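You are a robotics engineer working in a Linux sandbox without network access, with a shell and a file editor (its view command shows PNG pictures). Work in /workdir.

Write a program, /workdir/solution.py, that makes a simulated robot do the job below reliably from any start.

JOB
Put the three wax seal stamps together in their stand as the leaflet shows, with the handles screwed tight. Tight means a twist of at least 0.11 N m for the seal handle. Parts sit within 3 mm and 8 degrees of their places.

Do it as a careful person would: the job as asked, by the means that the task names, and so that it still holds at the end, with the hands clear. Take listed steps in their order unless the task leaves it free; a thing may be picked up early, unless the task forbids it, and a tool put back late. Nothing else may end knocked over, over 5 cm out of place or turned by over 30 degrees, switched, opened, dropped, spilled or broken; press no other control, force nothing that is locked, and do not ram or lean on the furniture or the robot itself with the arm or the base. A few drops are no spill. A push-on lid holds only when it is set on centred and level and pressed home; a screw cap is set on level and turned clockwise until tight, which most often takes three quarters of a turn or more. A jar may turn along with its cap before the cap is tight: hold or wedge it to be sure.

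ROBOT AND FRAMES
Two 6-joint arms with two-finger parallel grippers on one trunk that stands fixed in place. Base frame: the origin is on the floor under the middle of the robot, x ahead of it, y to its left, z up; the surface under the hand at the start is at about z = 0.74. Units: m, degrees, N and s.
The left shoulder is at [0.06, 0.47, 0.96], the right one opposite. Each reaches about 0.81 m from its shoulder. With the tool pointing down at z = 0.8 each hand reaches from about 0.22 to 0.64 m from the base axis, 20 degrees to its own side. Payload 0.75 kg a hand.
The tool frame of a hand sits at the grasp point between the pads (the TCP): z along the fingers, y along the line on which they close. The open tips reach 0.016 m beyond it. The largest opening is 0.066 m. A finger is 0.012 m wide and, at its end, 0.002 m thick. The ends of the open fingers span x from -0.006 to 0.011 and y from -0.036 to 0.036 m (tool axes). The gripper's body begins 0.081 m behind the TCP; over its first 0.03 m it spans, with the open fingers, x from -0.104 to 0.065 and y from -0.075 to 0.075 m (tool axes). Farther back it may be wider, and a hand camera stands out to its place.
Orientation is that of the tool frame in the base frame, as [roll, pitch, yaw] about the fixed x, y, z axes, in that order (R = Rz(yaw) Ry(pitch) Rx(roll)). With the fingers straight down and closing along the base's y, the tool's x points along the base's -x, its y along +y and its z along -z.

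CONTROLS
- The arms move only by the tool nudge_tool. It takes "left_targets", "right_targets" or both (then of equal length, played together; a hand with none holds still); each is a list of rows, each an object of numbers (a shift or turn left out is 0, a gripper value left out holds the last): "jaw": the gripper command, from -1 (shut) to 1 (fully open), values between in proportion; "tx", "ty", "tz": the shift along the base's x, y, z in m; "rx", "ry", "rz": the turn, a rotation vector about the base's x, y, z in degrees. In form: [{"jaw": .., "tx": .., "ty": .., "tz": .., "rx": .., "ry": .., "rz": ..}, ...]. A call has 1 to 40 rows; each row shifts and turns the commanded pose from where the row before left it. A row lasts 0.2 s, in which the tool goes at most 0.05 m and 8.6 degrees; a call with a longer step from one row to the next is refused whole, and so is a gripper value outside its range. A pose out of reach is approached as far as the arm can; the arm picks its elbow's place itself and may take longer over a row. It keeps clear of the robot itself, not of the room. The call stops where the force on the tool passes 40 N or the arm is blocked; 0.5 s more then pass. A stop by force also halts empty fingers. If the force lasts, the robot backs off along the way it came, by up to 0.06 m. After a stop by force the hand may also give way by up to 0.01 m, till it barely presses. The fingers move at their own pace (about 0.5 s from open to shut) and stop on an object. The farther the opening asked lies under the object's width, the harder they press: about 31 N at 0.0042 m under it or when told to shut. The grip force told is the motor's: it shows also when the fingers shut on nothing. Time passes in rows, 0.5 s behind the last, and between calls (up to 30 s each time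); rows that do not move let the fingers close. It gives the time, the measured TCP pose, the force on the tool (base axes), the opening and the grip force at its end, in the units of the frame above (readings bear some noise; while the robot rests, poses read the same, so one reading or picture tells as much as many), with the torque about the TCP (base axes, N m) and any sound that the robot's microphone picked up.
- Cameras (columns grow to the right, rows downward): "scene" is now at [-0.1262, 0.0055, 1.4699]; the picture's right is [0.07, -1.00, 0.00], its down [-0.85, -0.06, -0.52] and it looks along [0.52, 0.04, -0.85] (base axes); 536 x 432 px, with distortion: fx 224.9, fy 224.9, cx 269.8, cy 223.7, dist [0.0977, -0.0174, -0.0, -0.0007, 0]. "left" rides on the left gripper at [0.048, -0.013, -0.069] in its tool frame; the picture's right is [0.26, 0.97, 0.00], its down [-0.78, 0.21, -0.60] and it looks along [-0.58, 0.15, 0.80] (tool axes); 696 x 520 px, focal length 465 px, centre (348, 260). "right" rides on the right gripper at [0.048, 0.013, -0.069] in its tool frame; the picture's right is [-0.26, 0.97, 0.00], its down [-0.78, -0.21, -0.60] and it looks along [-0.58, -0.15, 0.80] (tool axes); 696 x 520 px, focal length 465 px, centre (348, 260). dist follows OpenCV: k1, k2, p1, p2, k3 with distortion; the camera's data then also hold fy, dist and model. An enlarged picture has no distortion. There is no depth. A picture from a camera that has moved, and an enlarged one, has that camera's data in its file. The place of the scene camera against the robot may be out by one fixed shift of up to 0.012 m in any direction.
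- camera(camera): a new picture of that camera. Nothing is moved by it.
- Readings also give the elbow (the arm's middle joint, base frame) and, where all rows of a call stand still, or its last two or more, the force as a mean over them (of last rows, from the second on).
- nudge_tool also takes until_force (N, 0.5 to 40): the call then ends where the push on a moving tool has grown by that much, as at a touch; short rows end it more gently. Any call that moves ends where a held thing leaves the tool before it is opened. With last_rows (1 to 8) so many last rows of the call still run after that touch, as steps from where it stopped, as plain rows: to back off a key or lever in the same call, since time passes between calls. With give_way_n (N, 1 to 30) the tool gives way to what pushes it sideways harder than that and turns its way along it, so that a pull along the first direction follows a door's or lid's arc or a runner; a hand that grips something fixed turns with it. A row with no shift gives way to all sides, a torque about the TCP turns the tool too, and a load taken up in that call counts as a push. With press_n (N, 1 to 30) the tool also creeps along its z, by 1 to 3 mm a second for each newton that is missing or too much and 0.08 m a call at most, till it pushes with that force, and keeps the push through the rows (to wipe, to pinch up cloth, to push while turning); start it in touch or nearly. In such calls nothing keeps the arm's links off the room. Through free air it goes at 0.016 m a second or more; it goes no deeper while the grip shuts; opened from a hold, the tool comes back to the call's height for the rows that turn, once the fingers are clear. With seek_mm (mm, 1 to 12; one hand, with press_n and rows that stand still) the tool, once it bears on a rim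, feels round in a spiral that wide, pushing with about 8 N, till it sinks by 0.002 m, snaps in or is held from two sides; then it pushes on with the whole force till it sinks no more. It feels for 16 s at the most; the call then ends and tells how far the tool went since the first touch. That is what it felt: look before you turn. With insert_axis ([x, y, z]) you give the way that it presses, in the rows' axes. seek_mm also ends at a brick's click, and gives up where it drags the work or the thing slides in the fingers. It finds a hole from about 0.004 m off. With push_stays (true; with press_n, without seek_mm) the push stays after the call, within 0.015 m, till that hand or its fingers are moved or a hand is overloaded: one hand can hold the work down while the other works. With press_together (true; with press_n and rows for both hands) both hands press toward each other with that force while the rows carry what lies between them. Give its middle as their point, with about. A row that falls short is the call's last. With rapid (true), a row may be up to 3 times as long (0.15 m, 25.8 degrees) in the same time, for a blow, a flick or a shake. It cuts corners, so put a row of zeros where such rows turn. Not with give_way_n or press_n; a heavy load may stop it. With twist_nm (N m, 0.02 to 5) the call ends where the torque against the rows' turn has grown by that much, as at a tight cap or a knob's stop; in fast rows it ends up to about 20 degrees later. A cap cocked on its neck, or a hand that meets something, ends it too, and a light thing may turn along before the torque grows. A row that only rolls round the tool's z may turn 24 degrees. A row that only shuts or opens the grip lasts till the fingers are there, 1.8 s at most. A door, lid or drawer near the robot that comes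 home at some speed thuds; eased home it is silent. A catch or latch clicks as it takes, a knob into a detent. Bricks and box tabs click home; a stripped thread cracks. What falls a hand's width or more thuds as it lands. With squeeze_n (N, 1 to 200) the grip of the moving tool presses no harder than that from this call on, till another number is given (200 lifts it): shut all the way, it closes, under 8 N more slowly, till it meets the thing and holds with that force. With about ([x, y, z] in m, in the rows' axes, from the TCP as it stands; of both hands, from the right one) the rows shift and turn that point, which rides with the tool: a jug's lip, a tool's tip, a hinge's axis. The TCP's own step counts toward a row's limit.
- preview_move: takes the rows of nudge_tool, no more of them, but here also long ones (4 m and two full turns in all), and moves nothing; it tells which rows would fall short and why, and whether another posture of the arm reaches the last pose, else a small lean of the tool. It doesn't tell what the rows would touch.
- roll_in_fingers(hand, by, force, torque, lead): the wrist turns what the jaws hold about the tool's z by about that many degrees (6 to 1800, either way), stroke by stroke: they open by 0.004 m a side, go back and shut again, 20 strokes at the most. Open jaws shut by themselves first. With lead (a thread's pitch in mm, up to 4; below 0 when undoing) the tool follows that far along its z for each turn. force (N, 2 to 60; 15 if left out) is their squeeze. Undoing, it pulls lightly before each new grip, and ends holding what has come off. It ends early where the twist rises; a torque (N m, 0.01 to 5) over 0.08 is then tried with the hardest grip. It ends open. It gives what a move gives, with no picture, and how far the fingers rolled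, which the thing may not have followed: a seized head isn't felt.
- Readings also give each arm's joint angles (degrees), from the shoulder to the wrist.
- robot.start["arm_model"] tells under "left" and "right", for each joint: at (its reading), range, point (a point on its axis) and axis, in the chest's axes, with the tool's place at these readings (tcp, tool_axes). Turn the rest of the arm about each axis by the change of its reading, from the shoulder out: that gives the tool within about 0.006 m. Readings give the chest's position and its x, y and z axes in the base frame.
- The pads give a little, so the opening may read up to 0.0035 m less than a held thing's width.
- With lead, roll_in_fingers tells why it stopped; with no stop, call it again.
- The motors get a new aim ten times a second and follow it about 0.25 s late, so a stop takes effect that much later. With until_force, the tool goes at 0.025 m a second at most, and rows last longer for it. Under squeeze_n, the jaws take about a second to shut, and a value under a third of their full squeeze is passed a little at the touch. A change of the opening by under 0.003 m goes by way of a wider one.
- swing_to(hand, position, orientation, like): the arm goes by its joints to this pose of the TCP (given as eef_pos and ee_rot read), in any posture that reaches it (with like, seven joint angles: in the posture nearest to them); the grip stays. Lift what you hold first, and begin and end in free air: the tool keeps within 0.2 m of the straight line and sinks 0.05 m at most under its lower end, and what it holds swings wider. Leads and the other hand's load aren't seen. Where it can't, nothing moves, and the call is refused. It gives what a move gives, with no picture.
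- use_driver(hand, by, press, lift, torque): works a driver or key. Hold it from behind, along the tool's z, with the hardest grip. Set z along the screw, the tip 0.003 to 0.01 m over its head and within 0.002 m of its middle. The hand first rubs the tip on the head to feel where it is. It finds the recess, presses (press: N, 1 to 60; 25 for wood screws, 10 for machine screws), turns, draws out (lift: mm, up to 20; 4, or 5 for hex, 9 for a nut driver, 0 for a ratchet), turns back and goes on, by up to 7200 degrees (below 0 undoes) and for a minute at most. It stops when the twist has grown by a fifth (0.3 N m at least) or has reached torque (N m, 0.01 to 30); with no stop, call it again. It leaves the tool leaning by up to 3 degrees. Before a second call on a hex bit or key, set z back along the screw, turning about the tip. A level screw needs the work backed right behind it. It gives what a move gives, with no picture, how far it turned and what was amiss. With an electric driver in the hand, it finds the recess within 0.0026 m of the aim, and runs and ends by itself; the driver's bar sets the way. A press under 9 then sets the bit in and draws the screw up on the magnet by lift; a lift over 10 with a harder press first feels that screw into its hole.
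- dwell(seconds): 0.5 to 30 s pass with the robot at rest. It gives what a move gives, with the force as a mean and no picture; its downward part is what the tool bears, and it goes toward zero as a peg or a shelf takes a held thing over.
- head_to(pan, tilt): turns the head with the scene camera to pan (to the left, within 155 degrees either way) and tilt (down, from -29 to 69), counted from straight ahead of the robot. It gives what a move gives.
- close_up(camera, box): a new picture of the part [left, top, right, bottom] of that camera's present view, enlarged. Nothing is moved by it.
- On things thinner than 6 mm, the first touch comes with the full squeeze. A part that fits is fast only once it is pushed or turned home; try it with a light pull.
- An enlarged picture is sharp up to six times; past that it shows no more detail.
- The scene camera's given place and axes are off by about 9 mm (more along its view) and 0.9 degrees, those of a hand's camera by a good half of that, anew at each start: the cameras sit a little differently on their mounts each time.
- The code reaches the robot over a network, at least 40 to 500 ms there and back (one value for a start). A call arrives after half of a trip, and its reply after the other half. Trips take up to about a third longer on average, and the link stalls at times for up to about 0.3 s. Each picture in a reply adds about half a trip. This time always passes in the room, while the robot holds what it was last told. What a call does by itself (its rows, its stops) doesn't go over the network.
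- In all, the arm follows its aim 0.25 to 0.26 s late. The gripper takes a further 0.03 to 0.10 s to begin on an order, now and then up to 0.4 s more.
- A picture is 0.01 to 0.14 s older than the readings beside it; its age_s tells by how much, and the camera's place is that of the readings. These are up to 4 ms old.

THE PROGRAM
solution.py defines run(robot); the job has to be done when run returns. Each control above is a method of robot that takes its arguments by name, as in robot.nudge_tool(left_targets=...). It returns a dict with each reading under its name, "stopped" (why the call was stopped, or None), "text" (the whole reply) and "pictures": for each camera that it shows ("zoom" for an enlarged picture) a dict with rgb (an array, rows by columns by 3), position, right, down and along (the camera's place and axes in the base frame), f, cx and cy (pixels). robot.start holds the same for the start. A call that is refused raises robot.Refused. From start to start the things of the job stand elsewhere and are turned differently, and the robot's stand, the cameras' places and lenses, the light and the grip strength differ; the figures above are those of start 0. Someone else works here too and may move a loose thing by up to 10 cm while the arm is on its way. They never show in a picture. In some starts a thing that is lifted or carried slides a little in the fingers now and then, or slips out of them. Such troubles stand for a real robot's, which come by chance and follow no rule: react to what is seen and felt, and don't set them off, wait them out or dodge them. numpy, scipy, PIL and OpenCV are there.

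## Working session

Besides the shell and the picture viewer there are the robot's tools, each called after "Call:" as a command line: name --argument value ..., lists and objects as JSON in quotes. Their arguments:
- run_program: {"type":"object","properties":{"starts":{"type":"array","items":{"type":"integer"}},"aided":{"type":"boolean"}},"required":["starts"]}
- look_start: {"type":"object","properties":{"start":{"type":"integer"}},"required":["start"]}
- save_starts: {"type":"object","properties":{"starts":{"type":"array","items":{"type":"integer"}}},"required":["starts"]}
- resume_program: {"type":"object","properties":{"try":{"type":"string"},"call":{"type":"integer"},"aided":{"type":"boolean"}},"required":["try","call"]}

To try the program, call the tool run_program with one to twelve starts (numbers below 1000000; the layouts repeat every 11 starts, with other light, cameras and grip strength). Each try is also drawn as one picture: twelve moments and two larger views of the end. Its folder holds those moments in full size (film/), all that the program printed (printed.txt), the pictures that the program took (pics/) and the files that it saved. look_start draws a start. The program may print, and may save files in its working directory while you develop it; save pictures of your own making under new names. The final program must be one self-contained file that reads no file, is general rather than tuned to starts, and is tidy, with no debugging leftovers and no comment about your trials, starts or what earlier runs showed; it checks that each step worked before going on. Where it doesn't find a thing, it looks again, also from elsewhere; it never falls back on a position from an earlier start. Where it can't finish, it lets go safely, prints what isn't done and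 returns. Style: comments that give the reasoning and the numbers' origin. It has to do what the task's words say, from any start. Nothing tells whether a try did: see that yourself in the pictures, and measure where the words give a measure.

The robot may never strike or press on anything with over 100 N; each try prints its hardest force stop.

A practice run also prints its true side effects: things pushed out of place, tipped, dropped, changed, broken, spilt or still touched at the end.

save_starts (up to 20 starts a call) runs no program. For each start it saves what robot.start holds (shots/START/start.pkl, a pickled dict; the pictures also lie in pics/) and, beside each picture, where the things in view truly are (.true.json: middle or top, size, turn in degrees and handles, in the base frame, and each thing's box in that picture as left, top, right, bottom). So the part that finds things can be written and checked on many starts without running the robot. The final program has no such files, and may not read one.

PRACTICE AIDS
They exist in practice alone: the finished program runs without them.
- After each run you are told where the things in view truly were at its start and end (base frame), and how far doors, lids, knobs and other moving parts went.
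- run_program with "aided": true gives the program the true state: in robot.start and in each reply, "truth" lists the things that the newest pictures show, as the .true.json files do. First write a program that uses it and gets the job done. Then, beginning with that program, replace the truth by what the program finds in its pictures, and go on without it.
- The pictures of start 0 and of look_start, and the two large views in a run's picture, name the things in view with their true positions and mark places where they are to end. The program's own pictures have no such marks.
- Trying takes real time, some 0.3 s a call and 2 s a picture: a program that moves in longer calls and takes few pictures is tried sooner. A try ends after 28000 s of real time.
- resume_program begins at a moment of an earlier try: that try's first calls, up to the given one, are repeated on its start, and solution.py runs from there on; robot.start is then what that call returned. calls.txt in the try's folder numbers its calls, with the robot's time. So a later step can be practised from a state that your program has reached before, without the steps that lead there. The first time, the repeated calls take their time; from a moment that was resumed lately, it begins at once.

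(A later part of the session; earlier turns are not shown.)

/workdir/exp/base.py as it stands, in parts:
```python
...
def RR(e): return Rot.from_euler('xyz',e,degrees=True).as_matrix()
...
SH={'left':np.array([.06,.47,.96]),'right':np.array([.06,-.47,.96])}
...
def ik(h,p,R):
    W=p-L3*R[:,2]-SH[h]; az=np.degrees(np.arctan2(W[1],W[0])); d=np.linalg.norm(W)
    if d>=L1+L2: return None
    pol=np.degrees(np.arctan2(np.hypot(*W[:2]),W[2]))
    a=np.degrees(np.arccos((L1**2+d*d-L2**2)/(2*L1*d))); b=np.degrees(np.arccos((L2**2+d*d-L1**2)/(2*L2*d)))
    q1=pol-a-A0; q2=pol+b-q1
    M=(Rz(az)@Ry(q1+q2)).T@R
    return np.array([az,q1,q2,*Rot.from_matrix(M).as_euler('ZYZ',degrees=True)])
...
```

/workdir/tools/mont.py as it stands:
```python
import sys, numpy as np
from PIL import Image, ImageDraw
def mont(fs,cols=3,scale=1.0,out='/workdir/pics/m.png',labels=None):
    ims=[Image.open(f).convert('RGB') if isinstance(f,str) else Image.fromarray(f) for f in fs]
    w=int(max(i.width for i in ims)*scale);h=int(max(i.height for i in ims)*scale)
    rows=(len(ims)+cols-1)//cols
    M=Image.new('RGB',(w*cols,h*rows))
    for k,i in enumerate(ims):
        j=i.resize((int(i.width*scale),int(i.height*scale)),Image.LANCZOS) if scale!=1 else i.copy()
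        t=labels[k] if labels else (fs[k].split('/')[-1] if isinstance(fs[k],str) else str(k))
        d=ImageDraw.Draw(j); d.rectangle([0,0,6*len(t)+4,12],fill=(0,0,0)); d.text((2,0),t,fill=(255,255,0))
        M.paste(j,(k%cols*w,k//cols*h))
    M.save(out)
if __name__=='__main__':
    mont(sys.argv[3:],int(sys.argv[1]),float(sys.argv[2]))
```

```bash
cd /workdir; ls runs runs/006_start7; cat > tools/an1.py <<'E'
import sys; sys.path.insert(0,'/workdir/exp')
from base import *
np.set_printoptions(suppress=True,linewidth=200,precision=2)
def ikw(h,p,R):
    q=ik(h,p,R)
    return q
L=pickle.load(open(sys.argv[1],'rb'))
h='left'; pq=None;pc=None
for name,k,r,cmd,tag in L:
    if tag not in sys.argv[2].split(',') or 'left_eef_pos' not in r: continue
    p,R=np.array(r[h+'_eef_pos']),RR(r[h+'_ee_rot'])
    q=ikw(h,p,R); c=ikw(h,*cmd[h])
    if pq is not None and c is not None: print(name[:5],'dc',c-pc,'dq',q-pq,'c-q',c-q,'e',((p-cmd[h][0])*1000).round(1),r[h+'_wrist_force'])
    pq=q;pc=c
E
python3 tools/an1.py runs/006_start7/log.pkl steps | cut -c1-200 | sed 's/  */ /g' | head -90
```

```text
runs:
002_start1
003_start0
004_start0
005_start0
005_start6
006_start17
006_start7

runs/006_start7:
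calls.txt
film
film.png
log.pkl
pics
printed.txt
solution.py
dwell dc [0. 0. 0. 0. 0. 0.] dq [-0.05 -0.1 0.27 0.35 -0.38 -0.42] c-q [-0.36 -1.86 -0.35 2.15 -0.41 -2.35] e [ -3.9 4.2 -24.6] [15.3, -13.4, -5.1]
dwell dc [0. 0. 0. 0. 0. 0.] dq [ 0.03 -0.07 0.07 -0.16 0. 0.24] c-q [-0.39 -1.79 -0.42 2.31 -0.42 -2.59] e [ -4. 4.4 -24.3] [13.2, -11.5, -4.2]
dwell dc [0. 0. 0. 0. 0. 0.] dq [ 0. -0.03 -0.02 0. 0.05 -0. ] c-q [-0.39 -1.76 -0.4 2.31 -0.47 -2.59] e [ -4. 4.4 -23.9] [12.2, -11.6, -4.9]
nudge dc [ 0.22 0.47 -0.88 -0.29 0.41 0.42] dq [ 0. -0.03 -0.02 0. 0.05 -0. ] c-q [-0.17 -1.26 -1.27 2.02 -0.1 -2.17] e [ -7. 4.4 -23.5] [-5.4, 4.0, -5.5]
nudge dc [ 0.22 0.47 -0.9 -0.28 0.42 0.41] dq [ 0.26 -0.02 -0.83 -0.3 0.36 0.45] c-q [-0.21 -0.76 -1.33 2.04 -0.04 -2.21] e [ -6.2 4.1 -18.2] [-8.8, 7.5, -3.4]
nudge dc [ 0.22 0.48 -0.91 -0.27 0.43 0.39] dq [ 0.22 -0.06 -0.93 -0.24 0.5 0.36] c-q [-0.21 -0.21 -1.32 2.01 -0.11 -2.17] e [ -5.6 3.5 -12. ] [-10.9, 10.4, -2.5]
nudge dc [ 0.22 0.49 -0.93 -0.26 0.44 0.38] dq [ 0.16 -0.06 -0.61 -0.07 0.18 0.09] c-q [-0.15 0.34 -1.63 1.82 0.15 -1.88] e [-5.7 3.1 -7.3] [-15.0, 12.1, -1.1]
nudge dc [ 0.21 0.5 -0.95 -0.25 0.45 0.37] dq [ 0.27 0.23 -1.14 -0.29 0.62 0.43] c-q [-0.21 0.61 -1.44 1.86 -0.02 -1.95] e [-4.7 2.9 -3.2] [-16.7, 14.4, 0.1]
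nudge dc [ 0.21 0.51 -0.97 -0.24 0.46 0.36] dq [ 0.21 0.46 -0.85 -0.34 0.41 0.52] c-q [-0.21 0.66 -1.56 1.96 0.04 -2.11] e [-5. 2.9 -3.3] [-16.5, 13.7, -0.5]
nudge dc [ 0.21 0.52 -0.99 -0.23 0.48 0.35] dq [ 0.18 0.56 -1. -0.17 0.45 0.27] c-q [-0.18 0.62 -1.55 1.9 0.06 -2.02] e [-5.1 2.6 -3.6] [-17.8, 14.5, 0.3]
nudge dc [ 0.21 0.53 -1.01 -0.22 0.49 0.34] dq [ 0.15 0.44 -0.85 -0.13 0.42 0.22] c-q [-0.12 0.72 -1.71 1.81 0.12 -1.9 ] e [-5.7 2.4 -3.5] [-17.8, 14.7, 1.0]
nudge dc [-0.21 -0.53 1.01 0.22 -0.49 -0.34] dq [ 0.1 0.26 -0.24 -0. -0.03 0. ] c-q [-0.43 -0.08 -0.46 2.03 -0.34 -2.24] e [-1.4 2.8 -4.8] [8.3, -6.5, 1.4]
nudge dc [-0.21 -0.52 0.99 0.23 -0.48 -0.35] dq [-0.06 -0.05 0.88 -0.01 -0.33 -0.1 ] c-q [-0.58 -0.55 -0.36 2.27 -0.48 -2.49] e [-1. 4.2 -9.8] [11.3, -9.2, 1.7]
nudge dc [-0.21 -0.51 0.97 0.24 -0.46 -0.36] dq [-0.28 0.02 1.07 0.4 -0.72 -0.6 ] c-q [-0.51 -1.08 -0.46 2.11 -0.22 -2.25] e [ -1.8 4.3 -16.2] [14.0, -12.1, -0.3]
nudge dc [-0.21 -0.5 0.95 0.25 -0.45 -0.37] dq [-0.2 -0.03 0.93 0.03 -0.4 -0.16] c-q [-0.52 -1.55 -0.44 2.33 -0.28 -2.46] e [ -2.6 4.7 -21.5] [16.1, -12.5, -3.1]
nudge dc [-0.22 -0.49 0.93 0.26 -0.44 -0.38] dq [-0.16 -0.02 0.95 0.19 -0.54 -0.43] c-q [-0.57 -2.02 -0.45 2.4 -0.18 -2.41] e [ -2.7 5.6 -26.8] [18.7, -15.4, -3.1]
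nudge dc [-0.22 -0.48 0.91 0.27 -0.43 -0.39] dq [-0.26 -0.46 0.72 0.08 -0.27 -0.27] c-q [-0.54 -2.04 -0.26 2.58 -0.34 -2.54] e [ -2.9 4.8 -26. ] [18.2, -14.6, -4.1]
nudge dc [-0.22 -0.47 0.9 0.28 -0.42 -0.41] dq [-0.23 -0.49 0.99 0.42 -0.62 -0.53] c-q [-0.52 -2.02 -0.36 2.44 -0.15 -2.41] e [ -2.7 4.9 -26. ] [17.9, -15.6, -3.6]
nudge dc [-0.22 -0.47 0.88 0.29 -0.41 -0.42] dq [-0.2 -0.49 0.76 0.1 -0.27 -0.17] c-q [-0.54 -2. -0.25 2.62 -0.29 -2.66] e [ -2.6 4.7 -25.1] [18.1, -14.0, -3.2]
nudge dc [-0.22 -0.46 0.86 0.3 -0.4 -0.43] dq [-0.17 -0.44 0.77 0.19 -0.24 -0.29] c-q [-0.6 -2.02 -0.15 2.72 -0.45 -2.8 ] e [ -2.3 5.1 -25. ] [16.3, -15.1, -3.9]
nudge dc [-0.22 -0.45 0.85 0.3 -0.4 -0.44] dq [-0.28 -0.54 0.99 0.44 -0.57 -0.68] c-q [-0.54 -1.93 -0.3 2.59 -0.28 -2.57] e [ -2.6 4.9 -24.6] [16.7, -14.1, -2.7]
nudge dc [-0.23 -0.44 0.83 0.32 -0.39 -0.45] dq [-0.26 -0.37 0.78 0.31 -0.41 -0.47] c-q [-0.5 -2. -0.24 2.6 -0.26 -2.55] e [ -2.7 4.5 -24.9] [17.8, -14.8, -3.9]
nudge dc [-0.23 -0.44 0.82 0.33 -0.38 -0.47] dq [-0.17 -0.54 0.87 0.2 -0.33 -0.31] c-q [-0.56 -1.9 -0.29 2.72 -0.31 -2.7 ] e [ -2.5 5. -24.1] [15.9, -14.2, -4.2]
nudge dc [-0.23 -0.43 0.81 0.34 -0.37 -0.48] dq [-0.23 -0.4 0.79 0.37 -0.39 -0.43] c-q [-0.56 -1.92 -0.27 2.69 -0.29 -2.75] e [ -2.4 5. -24.2] [15.8, -15.0, -4.7]
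nudge dc [-0.23 -0.42 0.79 0.35 -0.36 -0.49] dq [-0.15 -0.53 0.91 0.32 -0.38 -0.48] c-q [-0.64 -1.82 -0.39 2.72 -0.27 -2.76] e [ -2. 5.9 -23.7] [16.7, -13.5, -3.7]
nudge dc [ 0.23 0.42 -0.79 -0.35 0.36 0.49] dq [ 0.04 -0.07 0.13 -0.32 -0.16 0.48] c-q [-0.45 -1.33 -1.31 2.69 0.25 -2.75] e [ -5.1 5.9 -23.5] [-0.9, 1.0, -6.0]
nudge dc [ 0.23 0.43 -0.81 -0.34 0.37 0.48] dq [ 0.01 -0.05 -0.64 -0.12 0.49 0.19] c-q [-0.23 -0.85 -1.47 2.48 0.13 -2.46] e [ -6.8 4.5 -19.6] [-7.2, 5.5, -4.2]
nudge dc [ 0.23 0.44 -0.82 -0.33 0.38 0.47] dq [ 0.3 -0.05 -0.77 -0.37 0.33 0.56] c-q [-0.29 -0.36 -1.52 2.52 0.19 -2.56] e [ -5.8 4.4 -14.4] [-10.4, 8.0, -2.6]
nudge dc [ 0.23 0.44 -0.83 -0.32 0.39 0.45] dq [ 0.16 -0.02 -0.56 -0.07 0.18 0.11] c-q [-0.23 0.1 -1.8 2.28 0.4 -2.21] e [ -6. 4.1 -10.7] [-12.1, 10.9, -2.5]
nudge dc [ 0.22 0.45 -0.85 -0.3 0.4 0.44] dq [ 0.24 0. -0.94 -0.42 0.45 0.62] c-q [-0.24 0.54 -1.71 2.39 0.35 -2.4 ] e [-5.3 3.3 -5.1] [-14.7, 12.7, 0.2]
nudge dc [ 0.22 0.46 -0.86 -0.3 0.4 0.43] dq [ 0.23 0.32 -0.89 -0.27 0.48 0.4 ] c-q [-0.25 0.68 -1.68 2.36 0.27 -2.37] e [-5.1 3.2 -3.5] [-15.9, 12.9, -0.2]
nudge dc [ 0.24 -0.43 0.81 -0.31 -0.38 0.46] dq [ 0.22 0.01 -0.07 -0.28 0.06 0.42] c-q [-0.24 0.23 -0.8 2.34 -0.17 -2.34] e [-3.6 1.6 -3.3] [-1.8, 1.1, 1.8]
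nudge dc [ 0.24 -0.42 0.8 -0.32 -0.37 0.47] dq [ 0.26 0.01 0.59 -0.46 -0.49 0.54] c-q [-0.26 -0.21 -0.59 2.47 -0.05 -2.4 ] e [-3.1 1.2 -6.5] [7.0, -7.6, 1.6]
nudge dc [ 0.24 -0.42 0.78 -0.33 -0.36 0.48] dq [ 0.24 0.01 0.55 -0.32 -0.14 0.48] c-q [-0.26 -0.63 -0.35 2.45 -0.27 -2.4 ] e [ -3.2 1.3 -10.1] [9.4, -9.5, 1.7]
nudge dc [ 0.24 -0.41 0.77 -0.34 -0.35 0.49] dq [ 0.21 -0.03 0.89 -0.22 -0.35 0.45] c-q [-0.22 -1.01 -0.47 2.33 -0.28 -2.36] e [ -4.2 2. -15.2] [11.9, -11.6, -1.5]
nudge dc [ 0.25 -0.4 0.76 -0.35 -0.35 0.51] dq [ 0.28 0.05 0.57 -0.61 -0.29 0.77] c-q [-0.26 -1.46 -0.29 2.58 -0.33 -2.63] e [ -4.2 2. -19. ] [14.0, -13.0, -2.5]
nudge dc [ 0.25 -0.4 0.74 -0.37 -0.34 0.52] dq [ 0.24 -0.07 0.64 -0.2 -0.25 0.3 ] c-q [-0.25 -1.78 -0.18 2.42 -0.42 -2.41] e [ -4.3 2.3 -22. ] [15.9, -14.2, -3.1]
nudge dc [ 0.25 -0.39 0.73 -0.38 -0.33 0.53] dq [ 0.21 -0.44 1.01 -0.54 -0.35 0.66] c-q [-0.21 -1.74 -0.47 2.58 -0.4 -2.54] e [ -5.7 2.6 -23.3] [15.1, -15.1, -3.5]
nudge dc [ 0.25 -0.39 0.72 -0.39 -0.32 0.54] dq [ 0.34 -0.24 0.5 -0.5 -0.23 0.72] c-q [-0.3 -1.88 -0.24 2.69 -0.49 -2.72] e [ -4.7 2.8 -23.5] [15.5, -13.8, -3.9]
nudge dc [-0.25 0.39 -0.72 0.39 0.32 -0.54] dq [-0.01 -0.04 0.05 0.28 -0.03 -0.42] c-q [-0.54 -1.46 -1.01 2.79 -0.14 -2.84] e [ -4.6 6.1 -23.4] [4.8, -3.1, -5.1]
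nudge dc [-0.25 0.39 -0.73 0.38 0.33 -0.53] dq [-0.25 -0.04 -0.1 0.49 0.11 -0.72] c-q [-0.53 -1.03 -1.64 2.68 0.08 -2.65] e [ -5.8 7.4 -22.6] [-4.3, 5.1, -5.5]
nudge dc [-0.25 0.4 -0.74 0.37 0.34 -0.52] dq [-0.23 -0.05 -0.81 0.2 0.36 -0.31] c-q [-0.55 -0.58 -1.58 2.84 0.07 -2.86] e [ -5. 6.6 -17.2] [-7.0, 7.8, -3.3]
nudge dc [-0.25 0.4 -0.76 0.35 0.35 -0.51] dq [-0.26 0.02 -0.95 0.58 0.31 -0.74] c-q [-0.53 -0.2 -1.38 2.61 0.1 -2.62] e [ -3.6 5.6 -11.5] [-10.9, 10.2, -1.6]
nudge dc [-0.24 0.41 -0.77 0.34 0.35 -0.49] dq [-0.25 -0.04 -0.6 0.34 0.22 -0.51] c-q [-0.53 0.25 -1.55 2.61 0.24 -2.61] e [-3.4 5.4 -7.4] [-13.0, 12.8, -1.5]
nudge dc [-0.24 0.42 -0.78 0.33 0.36 -0.48] dq [-0.16 0.14 -1.03 0.41 0.58 -0.58] c-q [-0.61 0.53 -1.3 2.54 0.02 -2.51] e [-2. 5.4 -3. ] [-14.4, 13.5, 0.9]
nudge dc [-0.24 0.42 -0.8 0.32 0.37 -0.47] dq [-0.22 0.29 -0.57 0.17 0.17 -0.24] c-q [-0.63 0.66 -1.53 2.7 0.22 -2.73] e [-2.2 5.6 -2.7] [-15.2, 14.1, -0.5]
nudge dc [-0.24 0.43 -0.81 0.31 0.38 -0.46] dq [-0.26 0.4 -0.7 0.25 0.39 -0.35] c-q [-0.6 0.69 -1.64 2.76 0.21 -2.84] e [-2.8 5.6 -3.2] [-13.8, 14.7, 0.7]
nudge dc [-0.24 0.44 -0.82 0.3 0.39 -0.44] dq [-0.28 0.53 -1.05 0.4 0.5 -0.58] c-q [-0.56 0.59 -1.42 2.67 0.1 -2.7 ] e [-2.6 4.9 -3. ] [-13.8, 15.3, 0.7]
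nudge dc [-0.23 0.44 -0.84 0.3 0.4 -0.43] dq [-0.23 0.53 -0.9 0.44 0.36 -0.65] c-q [-0.56 0.51 -1.36 2.52 0.14 -2.49] e [-2.2 4.9 -3.5] [-14.9, 14.1, -0.4]
nudge dc [-0.23 0.45 -0.85 0.29 0.41 -0.42] dq [-0.27 0.24 -0.61 0.36 0.37 -0.53] c-q [-0.52 0.72 -1.6 2.44 0.18 -2.38] e [-2.9 5.1 -2.7] [-15.7, 15.2, 0.2]
nudge dc [-0.23 0.46 -0.87 0.28 0.42 -0.41] dq [-0.17 0.61 -0.97 0.23 0.36 -0.34] c-q [-0.58 0.57 -1.5 2.49 0.24 -2.45] e [-2.2 5.2 -3.6] [-15.5, 15.5, 1.4]
nudge dc [-0.23 0.47 -0.89 0.27 0.43 -0.4 ] dq [-0.22 0.4 -0.77 0.29 0.37 -0.42] c-q [-0.58 0.64 -1.62 2.46 0.29 -2.43] e [-2.3 5.4 -3.5] [-15.4, 16.5, 0.9]
nudge dc [-0.23 0.48 -0.91 0.26 0.44 -0.39] dq [-0.21 0.49 -0.94 0.45 0.45 -0.55] c-q [-0.6 0.63 -1.58 2.27 0.27 -2.26] e [-1.8 5.7 -3.4] [-15.9, 16.4, 0.4]
nudge dc [ 0.23 -0.48 0.91 -0.26 -0.44 0.39] dq [ 0.01 0.02 -0.03 -0.14 -0.08 0.21] c-q [-0.39 0.14 -0.64 2.15 -0.08 -2.08] e [-1.6 2.4 -3.2] [2.2, -2.1, 2.9]
nudge dc [ 0.23 -0.47 0.89 -0.27 -0.43 0.4 ] dq [ 0.08 -0. 0.59 -0.35 -0.19 0.52] c-q [-0.24 -0.33 -0.34 2.23 -0.32 -2.2 ] e [-2.9 1.1 -7. ] [8.3, -8.4, 1.8]
nudge dc [ 0.23 -0.46 0.87 -0.28 -0.42 0.41] dq [ 0.24 -0.01 1.13 -0.32 -0.62 0.47] c-q [-0.26 -0.78 -0.61 2.28 -0.11 -2.27] e [ -3.8 2.1 -13.6] [11.2, -11.5, 0.8]
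nudge dc [ 0.23 -0.45 0.85 -0.29 -0.41 0.42] dq [ 0.23 -0. 0.55 -0.29 -0.24 0.43] c-q [-0.25 -1.23 -0.3 2.28 -0.27 -2.27] e [ -3.7 1.9 -16.9] [13.1, -13.0, -1.0]
nudge dc [ 0.23 -0.44 0.84 -0.3 -0.4 0.43] dq [ 0.15 -0.07 0.94 -0.08 -0.47 0.11] c-q [-0.16 -1.61 -0.41 2.07 -0.2 -1.95] e [ -4.8 2.1 -21.7] [15.4, -15.4, -2.3]
nudge dc [ 0.24 -0.44 0.82 -0.3 -0.39 0.44] dq [ 0.28 -0.12 0.79 -0.49 -0.37 0.74] c-q [-0.21 -1.93 -0.38 2.26 -0.22 -2.24] e [ -5. 2.6 -25.1] [16.8, -17.0, -4.3]
nudge dc [ 0. -0.24 -0.17 0. 0.4 -0. ] dq [ 0.05 -0.34 0.04 -0.05 0.11 0.08] c-q [-0.25 -1.82 -0.58 2.31 0.08 -2.32] e [ -4.6 2.8 -24.7] [14.4, -15.4, -4.7]
nudge dc [ 0. -0.23 -0.18 -0. 0.41 0. ] dq [ 0. -0.09 0.11 0.02 0.37 -0.02] c-q [-0.26 -1.97 -0.87 2.28 0.11 -2.3 ] e [ -5.6 3.8 -28.3] [5.6, -6.0, -6.5]
nudge dc [ 0. -0.23 -0.18 0. 0.41 -0. ] dq [ 0.02 -0.23 -0.04 0.01 0.47 -0.01] c-q [-0.28 -1.97 -1.01 2.27 0.05 -2.29] e [ -6. 4.4 -29.4] [2.3, -2.9, -5.3]
nudge dc [ 0. -0.22 -0.19 -0. 0.41 0. ] dq [-0.03 -0.32 -0.02 0.06 0.35 -0.08] c-q [-0.25 -1.87 -1.17 2.21 0.12 -2.21] e [ -6.4 4.4 -29.3] [0.4, -2.0, -6.5]
nudge dc [ 0. -0.22 -0.2 -0. 0.42 0. ] dq [ 0.07 -0.11 -0.14 -0.24 0.46 0.25] c-q [-0.32 -1.97 -1.23 2.45 0.07 -2.46] e [ -6.5 4.9 -31. ] [-2.3, 1.7, -8.1]
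nudge dc [ 0. -0.21 -0.2 0. 0.42 -0. ] dq [-0.01 -0.35 0.01 0.03 0.24 -0.04] c-q [-0.3 -1.84 -1.45 2.42 0.25 -2.42] e [ -6.7 4.9 -30.6] [-0.7, 0.3, -6.8]
nudge dc [ 0. -0.21 -0.21 0. 0.42 -0. ] dq [ 0.01 -0.07 -0.3 0.03 0.47 -0.03] c-q [-0.31 -1.98 -1.35 2.39 0.2 -2.39] e [ -6.5 4.8 -31.7] [-1.9, 2.2, -7.3]
nudge dc [ 0. -0.21 -0.22 0. 0.43 -0. ] dq [-0.01 -0.28 -0.14 0.16 0.52 -0.24] c-q [-0.29 -1.91 -1.43 2.23 0.11 -2.15] e [ -6.7 5.1 -31.6] [-2.5, 2.4, -7.3]
nudge dc [ 0. 0.21 0.22 -0. -0.43 0. ] dq [ 0.05 0. -0.13 -0.06 0.02 0.09] c-q [-0.35 -1.7 -1.08 2.29 -0.34 -2.24] e [ -6. 5.1 -27.8] [-1.8, 0.2, -5.7]
nudge dc [ 0. 0.21 0.21 -0. -0.42 0. ] dq [-0.04 -0.07 0.01 -0.01 -0.64 -0.01] c-q [-0.31 -1.42 -0.88 2.3 -0.12 -2.23] e [ -4.9 3.6 -22.7] [10.8, -10.6, -3.2]
nudge dc [ 0. 0.21 0.2 -0. -0.42 0. ] dq [-0.03 -0.02 0.01 0.31 -0.4 -0.36] c-q [-0.28 -1.18 -0.69 1.99 -0.15 -1.87] e [ -3.9 3.1 -18.7] [14.3, -13.3, -1.3]
nudge dc [ 0. 0.22 0.2 0. -0.42 -0. ] dq [ 0.03 -0.02 0.17 -0.18 -0.34 0.26] c-q [-0.31 -0.94 -0.66 2.16 -0.22 -2.13] e [ -3.7 3. -15.9] [12.4, -11.9, 0.4]
nudge dc [ 0. 0.22 0.19 0. -0.41 -0. ] dq [ 0.01 0.02 0.19 -0.04 -0.41 0.04] c-q [-0.32 -0.74 -0.66 2.2 -0.22 -2.17] e [ -3.5 2.9 -13.6] [11.4, -10.4, 0.4]
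nudge dc [ 0. 0.23 0.18 -0. -0.41 0. ] dq [-0. 0.03 0. -0.02 -0.33 0.02] c-q [-0.32 -0.54 -0.48 2.22 -0.3 -2.2 ] e [ -2.9 2.3 -10.2] [6.5, -6.4, 1.0]
nudge dc [ 0. 0.23 0.18 0. -0.41 -0. ] dq [-0. -0.05 0.17 -0.04 -0.52 0.04] c-q [-0.32 -0.26 -0.47 2.25 -0.19 -2.23] e [-2.4 1.8 -6.7] [8.0, -6.7, 1.7]
nudge dc [ 0. 0.24 0.17 -0. -0.4 0. ] dq [ 0. 0.01 0.29 -0.04 -0.51 0.04] c-q [-0.32 -0.03 -0.6 2.29 -0.09 -2.28] e [-2.4 1.8 -4.8] [7.3, -7.5, 3.3]
nudge dc [ 0. 0.24 0.16 0. -0.4 -0. ] dq [ 0.02 -0.02 0.23 -0.05 -0.31 0.07] c-q [-0.34 0.23 -0.67 2.35 -0.18 -2.35] e [-2.4 2.1 -2.5] [5.0, -6.9, 3.2]
nudge dc [ 0. 0.24 0.15 0. -0.4 -0. ] dq [ 0.01 0.02 0.14 -0.06 -0.46 0.07] c-q [-0.35 0.45 -0.66 2.4 -0.12 -2.41] e [-1.9 1.8 0.3] [5.1, -4.9, 3.2]
nudge dc [ 0. 0.25 0.15 -0. -0.39 0. ] dq [ 0.01 0.12 0.03 -0.03 -0.24 0.03] c-q [-0.36 0.58 -0.54 2.43 -0.27 -2.45] e [-1.6 1.6 2.3] [5.0, -4.3, 4.1]
nudge dc [ 0. 0.25 0.14 -0. -0.39 0. ] dq [ 0.02 0.13 0.25 -0.07 -0.48 0.09] c-q [-0.38 0.7 -0.64 2.5 -0.18 -2.54] e [-1.5 1.8 3.1] [4.2, -3.7, 5.1]
nudge dc [ 0. 0.25 0.13 0. -0.39 -0. ] dq [ 0.01 0.24 0.1 -0.04 -0.34 0.05] c-q [-0.39 0.71 -0.61 2.54 -0.23 -2.59] e [-1.4 1.8 3.4] [3.6, -4.5, 4.8]
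nudge dc [ 0. 0.26 0.13 0. -0.38 -0. ] dq [-0.01 0.17 0.23 -0.01 -0.4 0.01] c-q [-0.38 0.8 -0.71 2.55 -0.21 -2.6 ] e [-1.7 1.9 3.7] [3.9, -4.5, 6.0]
nudge dc [ 0. -0.26 -0.13 -0. 0.38 0. ] dq [-0.01 0.09 0.01 0. -0.1 -0.01] c-q [-0.37 0.45 -0.85 2.55 0.28 -2.59] e [-1.7 1.8 -0.2] [1.7, -2.2, 2.4]
nudge dc [ 0. -0.25 -0.13 -0. 0.39 0. ] dq [-0.03 -0. 0.03 0.07 0.37 -0.09] c-q [-0.34 0.2 -1.02 2.48 0.29 -2.5 ] e [-2.7 2.4 -4.2] [3.3, -2.7, 0.3]
nudge dc [ 0. -0.25 -0.14 0. 0.39 -0. ] dq [ 0. 0.02 -0.03 0.04 0.5 -0.04] c-q [-0.35 -0.08 -1.13 2.44 0.18 -2.46] e [-3.6 3.3 -8.4] [-1.3, 1.8, 0.0]
nudge dc [ 0. -0.25 -0.15 0. 0.39 -0. ] dq [-0. -0. -0.01 0.04 0.41 -0.05] c-q [-0.34 -0.32 -1.27 2.4 0.16 -2.41] e [ -4.4 4. -12.2] [-6.4, 5.1, -1.7]
nudge dc [ 0. -0.24 -0.15 -0. 0.4 0. ] dq [-0.01 -0.03 0.03 0.02 0.2 -0.03] c-q [-0.34 -0.54 -1.45 2.37 0.36 -2.38] e [ -4.9 4.4 -15.5] [-3.7, 4.0, -3.1]
nudge dc [ 0. -0.24 -0.16 -0. 0.4 0. ] dq [ 0.03 0.01 -0.09 -0.21 0.48 0.2 ] c-q [-0.37 -0.78 -1.53 2.58 0.28 -2.58] e [ -5.6 5. -19. ] [-6.5, 6.2, -3.6]
```

```bash
cd /workdir
cat > tools/an2.py <<'E'
import sys; sys.path.insert(0,'/workdir/exp')
from base import *
np.set_printoptions(suppress=True,linewidth=200,precision=2)
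def ikn(h,p,R):
    q=ik(h,p,R)
    return q
for f in sys.argv[1:]:
  L=pickle.load(open(f,'rb'))
  print(f,[L[0][2][h+'_ee_rot'] for h in SH])
  for h in SH:
    pq=None;rows=[]
    for name,k,r,cmd,tag in L:
        if 'left_eef_pos' not in r: continue
        p,R=np.array(r[h+'_eef_pos']),RR(r[h+'_ee_rot'])
        q=ikn(h,p,R); c=ikn(h,*cmd[h])
        if pq is not None and c is not None and q is not None and name=='nudge_tool' and h+'_targets' in k and abs(q-pq).max()>.5:
            rows.append((tag,q,q-pq,c-q))
            if tag in('','stand','body') : print(h,tag,'q',q.round(0),'dq',(q-pq).round(0),'c-q',c-q)
        pq=q
    for tag in ('steps','rand','wide'):
        rr=[r for r in rows if r[0]==tag]
        if not rr: continue
        dq=np.array([r[2] for r in rr]); e=np.array([r[3] for r in rr])
        for j in range(6):
            a=e[dq[:,j]>.2,j]; b=e[dq[:,j]<-.2,j]
            print(tag,j,'off %.2f band %.2f sd %.2f %.2f'%((a.mean()+b.mean())/2,(a.mean()-b.mean())/2,a.std(),b.std()),len(a),len(b))
E
python3 tools/an2.py runs/006_start7/log.pkl runs/006_start17/log.pkl | sed 's/  */ /g'
```

```text
runs/006_start7/log.pkl [[179.4, -0.5, 180.0], [-179.4, -0.5, -179.9]]
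left q [-27. -8. 114. -0. 74. -27.] dq [ 23. -18. 40. -0. -22. 23.] c-q [-0.04 -0.44 0.38 0.38 -0.43 -0.05]
left stand q [-39. 49. 59. -1. 54. 1.] dq [ 10. -10. 39. -3. -43. 29.] c-q [-0.25 -1.7 -1.12 0.96 0.41 -0.81]
left stand q [-43. 49. 61. -2. 38. 2.] dq [ -4. 0. 2. -1. -15. 1.] c-q [-0.64 -0.48 -1.08 1.93 -0.06 -1.85]
left stand q [-43. 49. 70. -4. 23. 4.] dq [ -0. 0. 9. -2. -15. 2.] c-q [-0.61 -1.6 -0.6 3.62 -0.25 -3.76]
left stand q [-51. 50. 65. 48. 40. -73.] dq [ -9. 1. -5. 51. 16. -77.] c-q [-0.42 1.32 -2.99 -0.3 1.85 -0.08]
left stand q [-34. 51. 63. -48. 43. 73.] dq [ 17. 1. -2. -96. 3. 146.] c-q [-0.27 0.34 -0.99 0.6 -1.07 -0.41]
left stand q [-46. 53. 60. -4. 22. 4.] dq [-12. 2. -2. 44. -20. -69.] c-q [-0.52 0.98 -2.47 3.62 0.44 -3.91]
left stand q [-43. 47. 62. -2. 38. 3.] dq [ 3. -6. 1. 1. 16. -1.] c-q [-0.39 -1.86 -0.48 2.43 0.41 -2.53]
steps 0 off -0.40 band 0.15 sd 0.03 0.03 17 19
steps 1 off -0.65 band 1.29 sd 0.06 0.08 13 13
steps 2 off -0.94 band 0.59 sd 0.13 0.13 27 24
steps 3 off 2.44 band 0.12 sd 0.17 0.22 19 18
steps 4 off -0.08 band 0.21 sd 0.11 0.15 23 27
steps 5 off -2.44 band 0.12 sd 0.23 0.19 21 24
rand 0 off -0.44 band 0.18 sd 0.06 0.06 19 20
rand 1 off -0.53 band 1.36 sd 0.14 0.12 12 13
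rand 2 off -1.14 band 0.76 sd 0.23 0.35 20 18
rand 3 off 3.05 band 0.45 sd 1.23 0.46 20 18
rand 4 off 0.17 band 0.45 sd 0.35 0.34 18 20
rand 5 off -3.12 band 0.03 sd 1.39 0.77 16 23
wide 0 off -0.59 band 0.13 sd 0.31 0.33 22 16
wide 1 off -0.23 band 0.70 sd 0.54 0.81 20 18
wide 2 off -0.09 band 0.54 sd 0.69 0.86 19 19
wide 3 off 1.22 band 0.22 sd 0.98 0.74 19 19
wide 4 off -0.54 band 0.03 sd 1.22 1.09 18 20
wide 5 off -1.30 band 0.30 sd 0.92 1.05 19 19
right q [ 27. -8. 114. 1. 75. 27.] dq [-33. -20. 42. 0. -22. -33.] c-q [ 0.4 -0.46 0.68 -0.61 -1.16 0.57]
runs/006_start17/log.pkl [[179.5, -0.3, -180.0], [-179.4, -0.4, 180.0]]
left q [-27. -8. 114. -0. 75. -27.] dq [ 24. -18. 39. -0. -20. 24.] c-q [-0.43 -0.23 0.67 0.15 -1.61 -0.58]
left stand q [-39. 50. 57. -1. 55. 1.] dq [ 10. -10. 38. -3. -41. 29.] c-q [-0.01 -2.41 0.93 0.69 -0.92 -0.6 ]
left stand q [-43. 50. 60. -2. 39. 2.] dq [ -4. 0. 3. -1. -16. 1.] c-q [-0.43 -1.24 -0.4 1.64 -0.88 -1.68]
left stand q [-43. 50. 70. -3. 23. 3.] dq [ -0. -0. 10. -1. -16. 1.] c-q [-0.39 -2.01 -0.76 2.73 -0.25 -2.61]
left stand q [-51. 50. 64. 48. 40. -73.] dq [ -9. 1. -6. 50. 16. -76.] c-q [-0.21 1.44 -2.83 -0.37 1.68 0.48]
left stand q [-35. 51. 62. -47. 43. 73.] dq [ 17. 1. -2. -95. 3. 146.] c-q [-0.08 0.37 -0.59 -0.12 -1.2 0.47]
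left stand q [-46. 53. 59. -4. 23. 4.] dq [-12. 2. -3. 43. -20. -69.] c-q [-0.54 0.87 -1.79 3.79 -0.14 -3.86]
left stand q [-43. 47. 61. -1. 38. 2.] dq [ 3. -6. 2. 2. 16. -2.] c-q [-0.11 -2.04 -0.26 1.46 0.29 -1.62]
steps 0 off -0.40 band 0.18 sd 0.06 0.05 15 17
steps 1 off -0.59 band 1.29 sd 0.17 0.11 11 13
steps 2 off -0.96 band 0.45 sd 0.21 0.28 27 25
steps 3 off 2.59 band 0.12 sd 0.18 0.15 18 19
steps 4 off -0.14 band 0.29 sd 0.17 0.17 20 26
steps 5 off -2.74 band 0.18 sd 0.20 0.25 23 22
rand 0 off -0.42 band 0.21 sd 0.14 0.17 18 20
rand 1 off -0.44 band 1.36 sd 0.31 0.11 15 14
rand 2 off -1.28 band 0.60 sd 0.25 0.49 20 17
rand 3 off 2.75 band 0.40 sd 1.21 0.65 21 18
rand 4 off 0.16 band 0.54 sd 0.36 0.33 17 19
rand 5 off -2.89 band 0.01 sd 1.28 0.85 17 23
wide 0 off -0.52 band 0.18 sd 0.29 0.35 22 16
wide 1 off -0.16 band 0.75 sd 0.58 0.86 20 18
wide 2 off -0.11 band 0.40 sd 0.87 0.88 19 19
wide 3 off 1.08 band 0.23 sd 0.78 0.75 19 19
wide 4 off -0.51 band 0.23 sd 1.26 0.93 19 19
wide 5 off -1.15 band 0.31 sd 0.83 1.01 19 19
right q [ 28. -7. 114. 0. 74. 28.] dq [-24. -24. 36. 0. -12. -24.] c-q [-0.3 -0.71 0.99 -0.3 -1.04 -0.31]
```

```bash
cd /workdir/runs/006_start7/pics; ls *.png | tr '\n' ' '; python3 /workdir/tools/mont.py 3 0.85 $(ls *left.png | tail -8 | head -6)
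```

```text
000_left.png 000_right.png 000_scene.png 006_left.png 008_left.png 010_left.png 013_left.png 016_right.png 019_right.png 021_right.png 024_right.png 029_left.png 031_left.png 033_left.png 036_left.png 038_left.png 041_left.png 043_left.png 045_left.png 
```

View /workdir/pics/m.png

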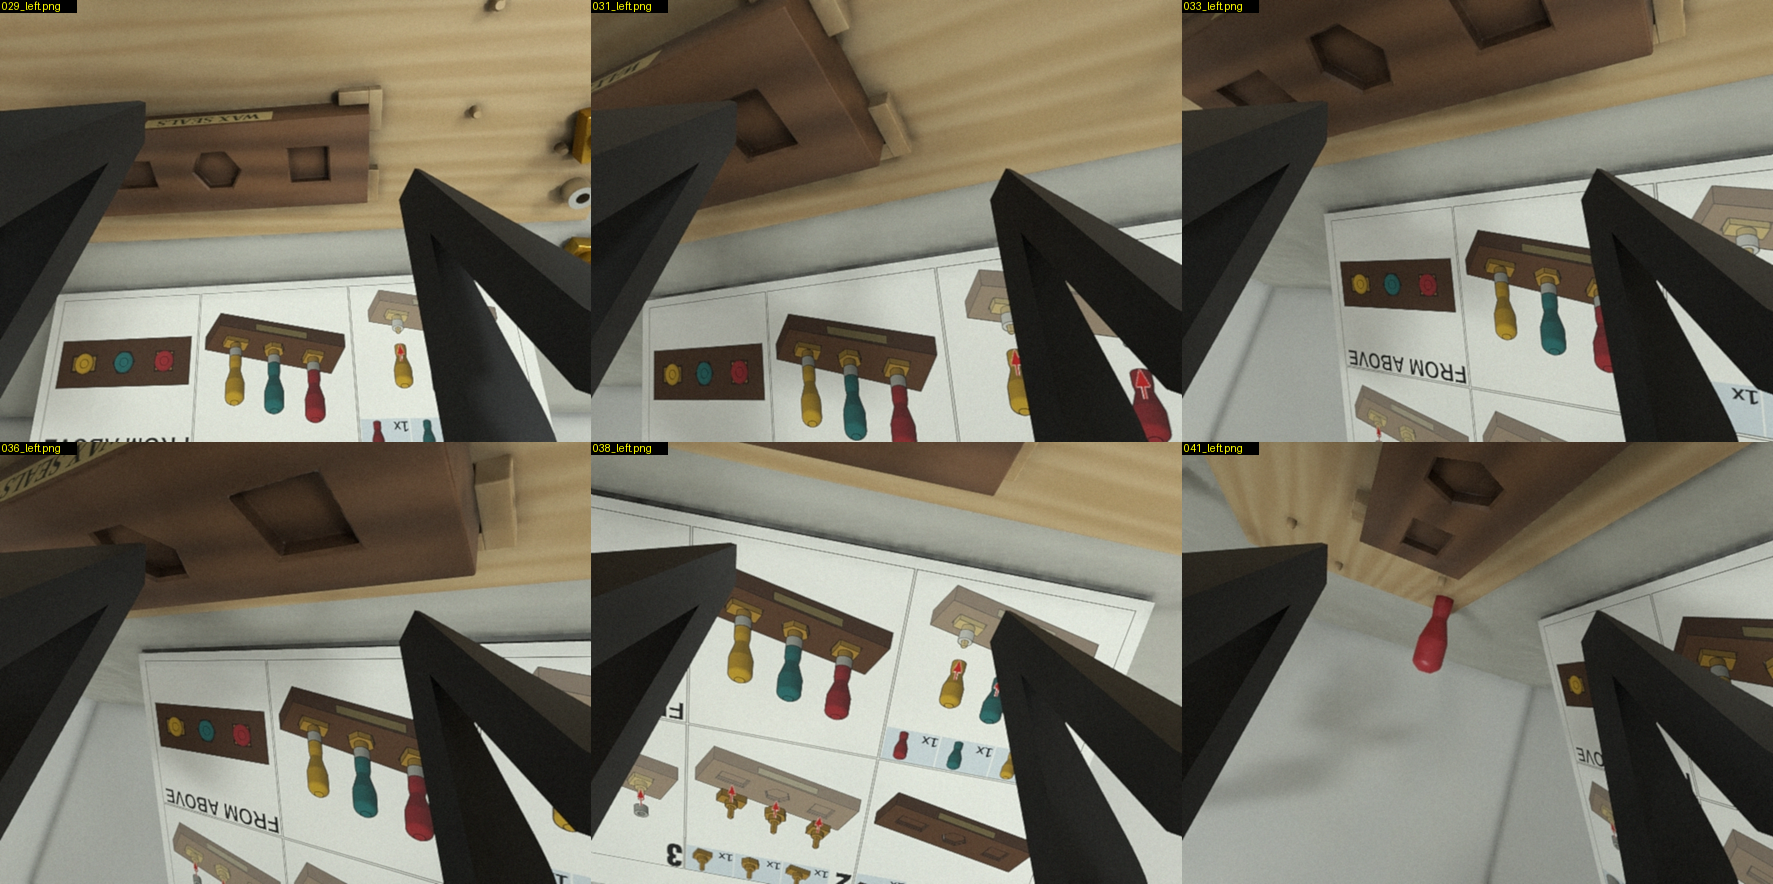

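```bash
cd /workdir/runs/006_start7/pics; python3 - <<'E'
import sys; sys.path.insert(0,'/workdir/tools')
from mont import mont
import numpy as np
from PIL import Image
fs=['006_left.png','008_left.png','010_left.png','013_left.png','019_right.png','024_right.png']
ims=[(255*(np.array(Image.open(f).convert('RGB'))/255.)**0.5).astype(np.uint8) for f in fs]
mont(ims,3,1.0,labels=fs)
E
```

```text
(no output)
```

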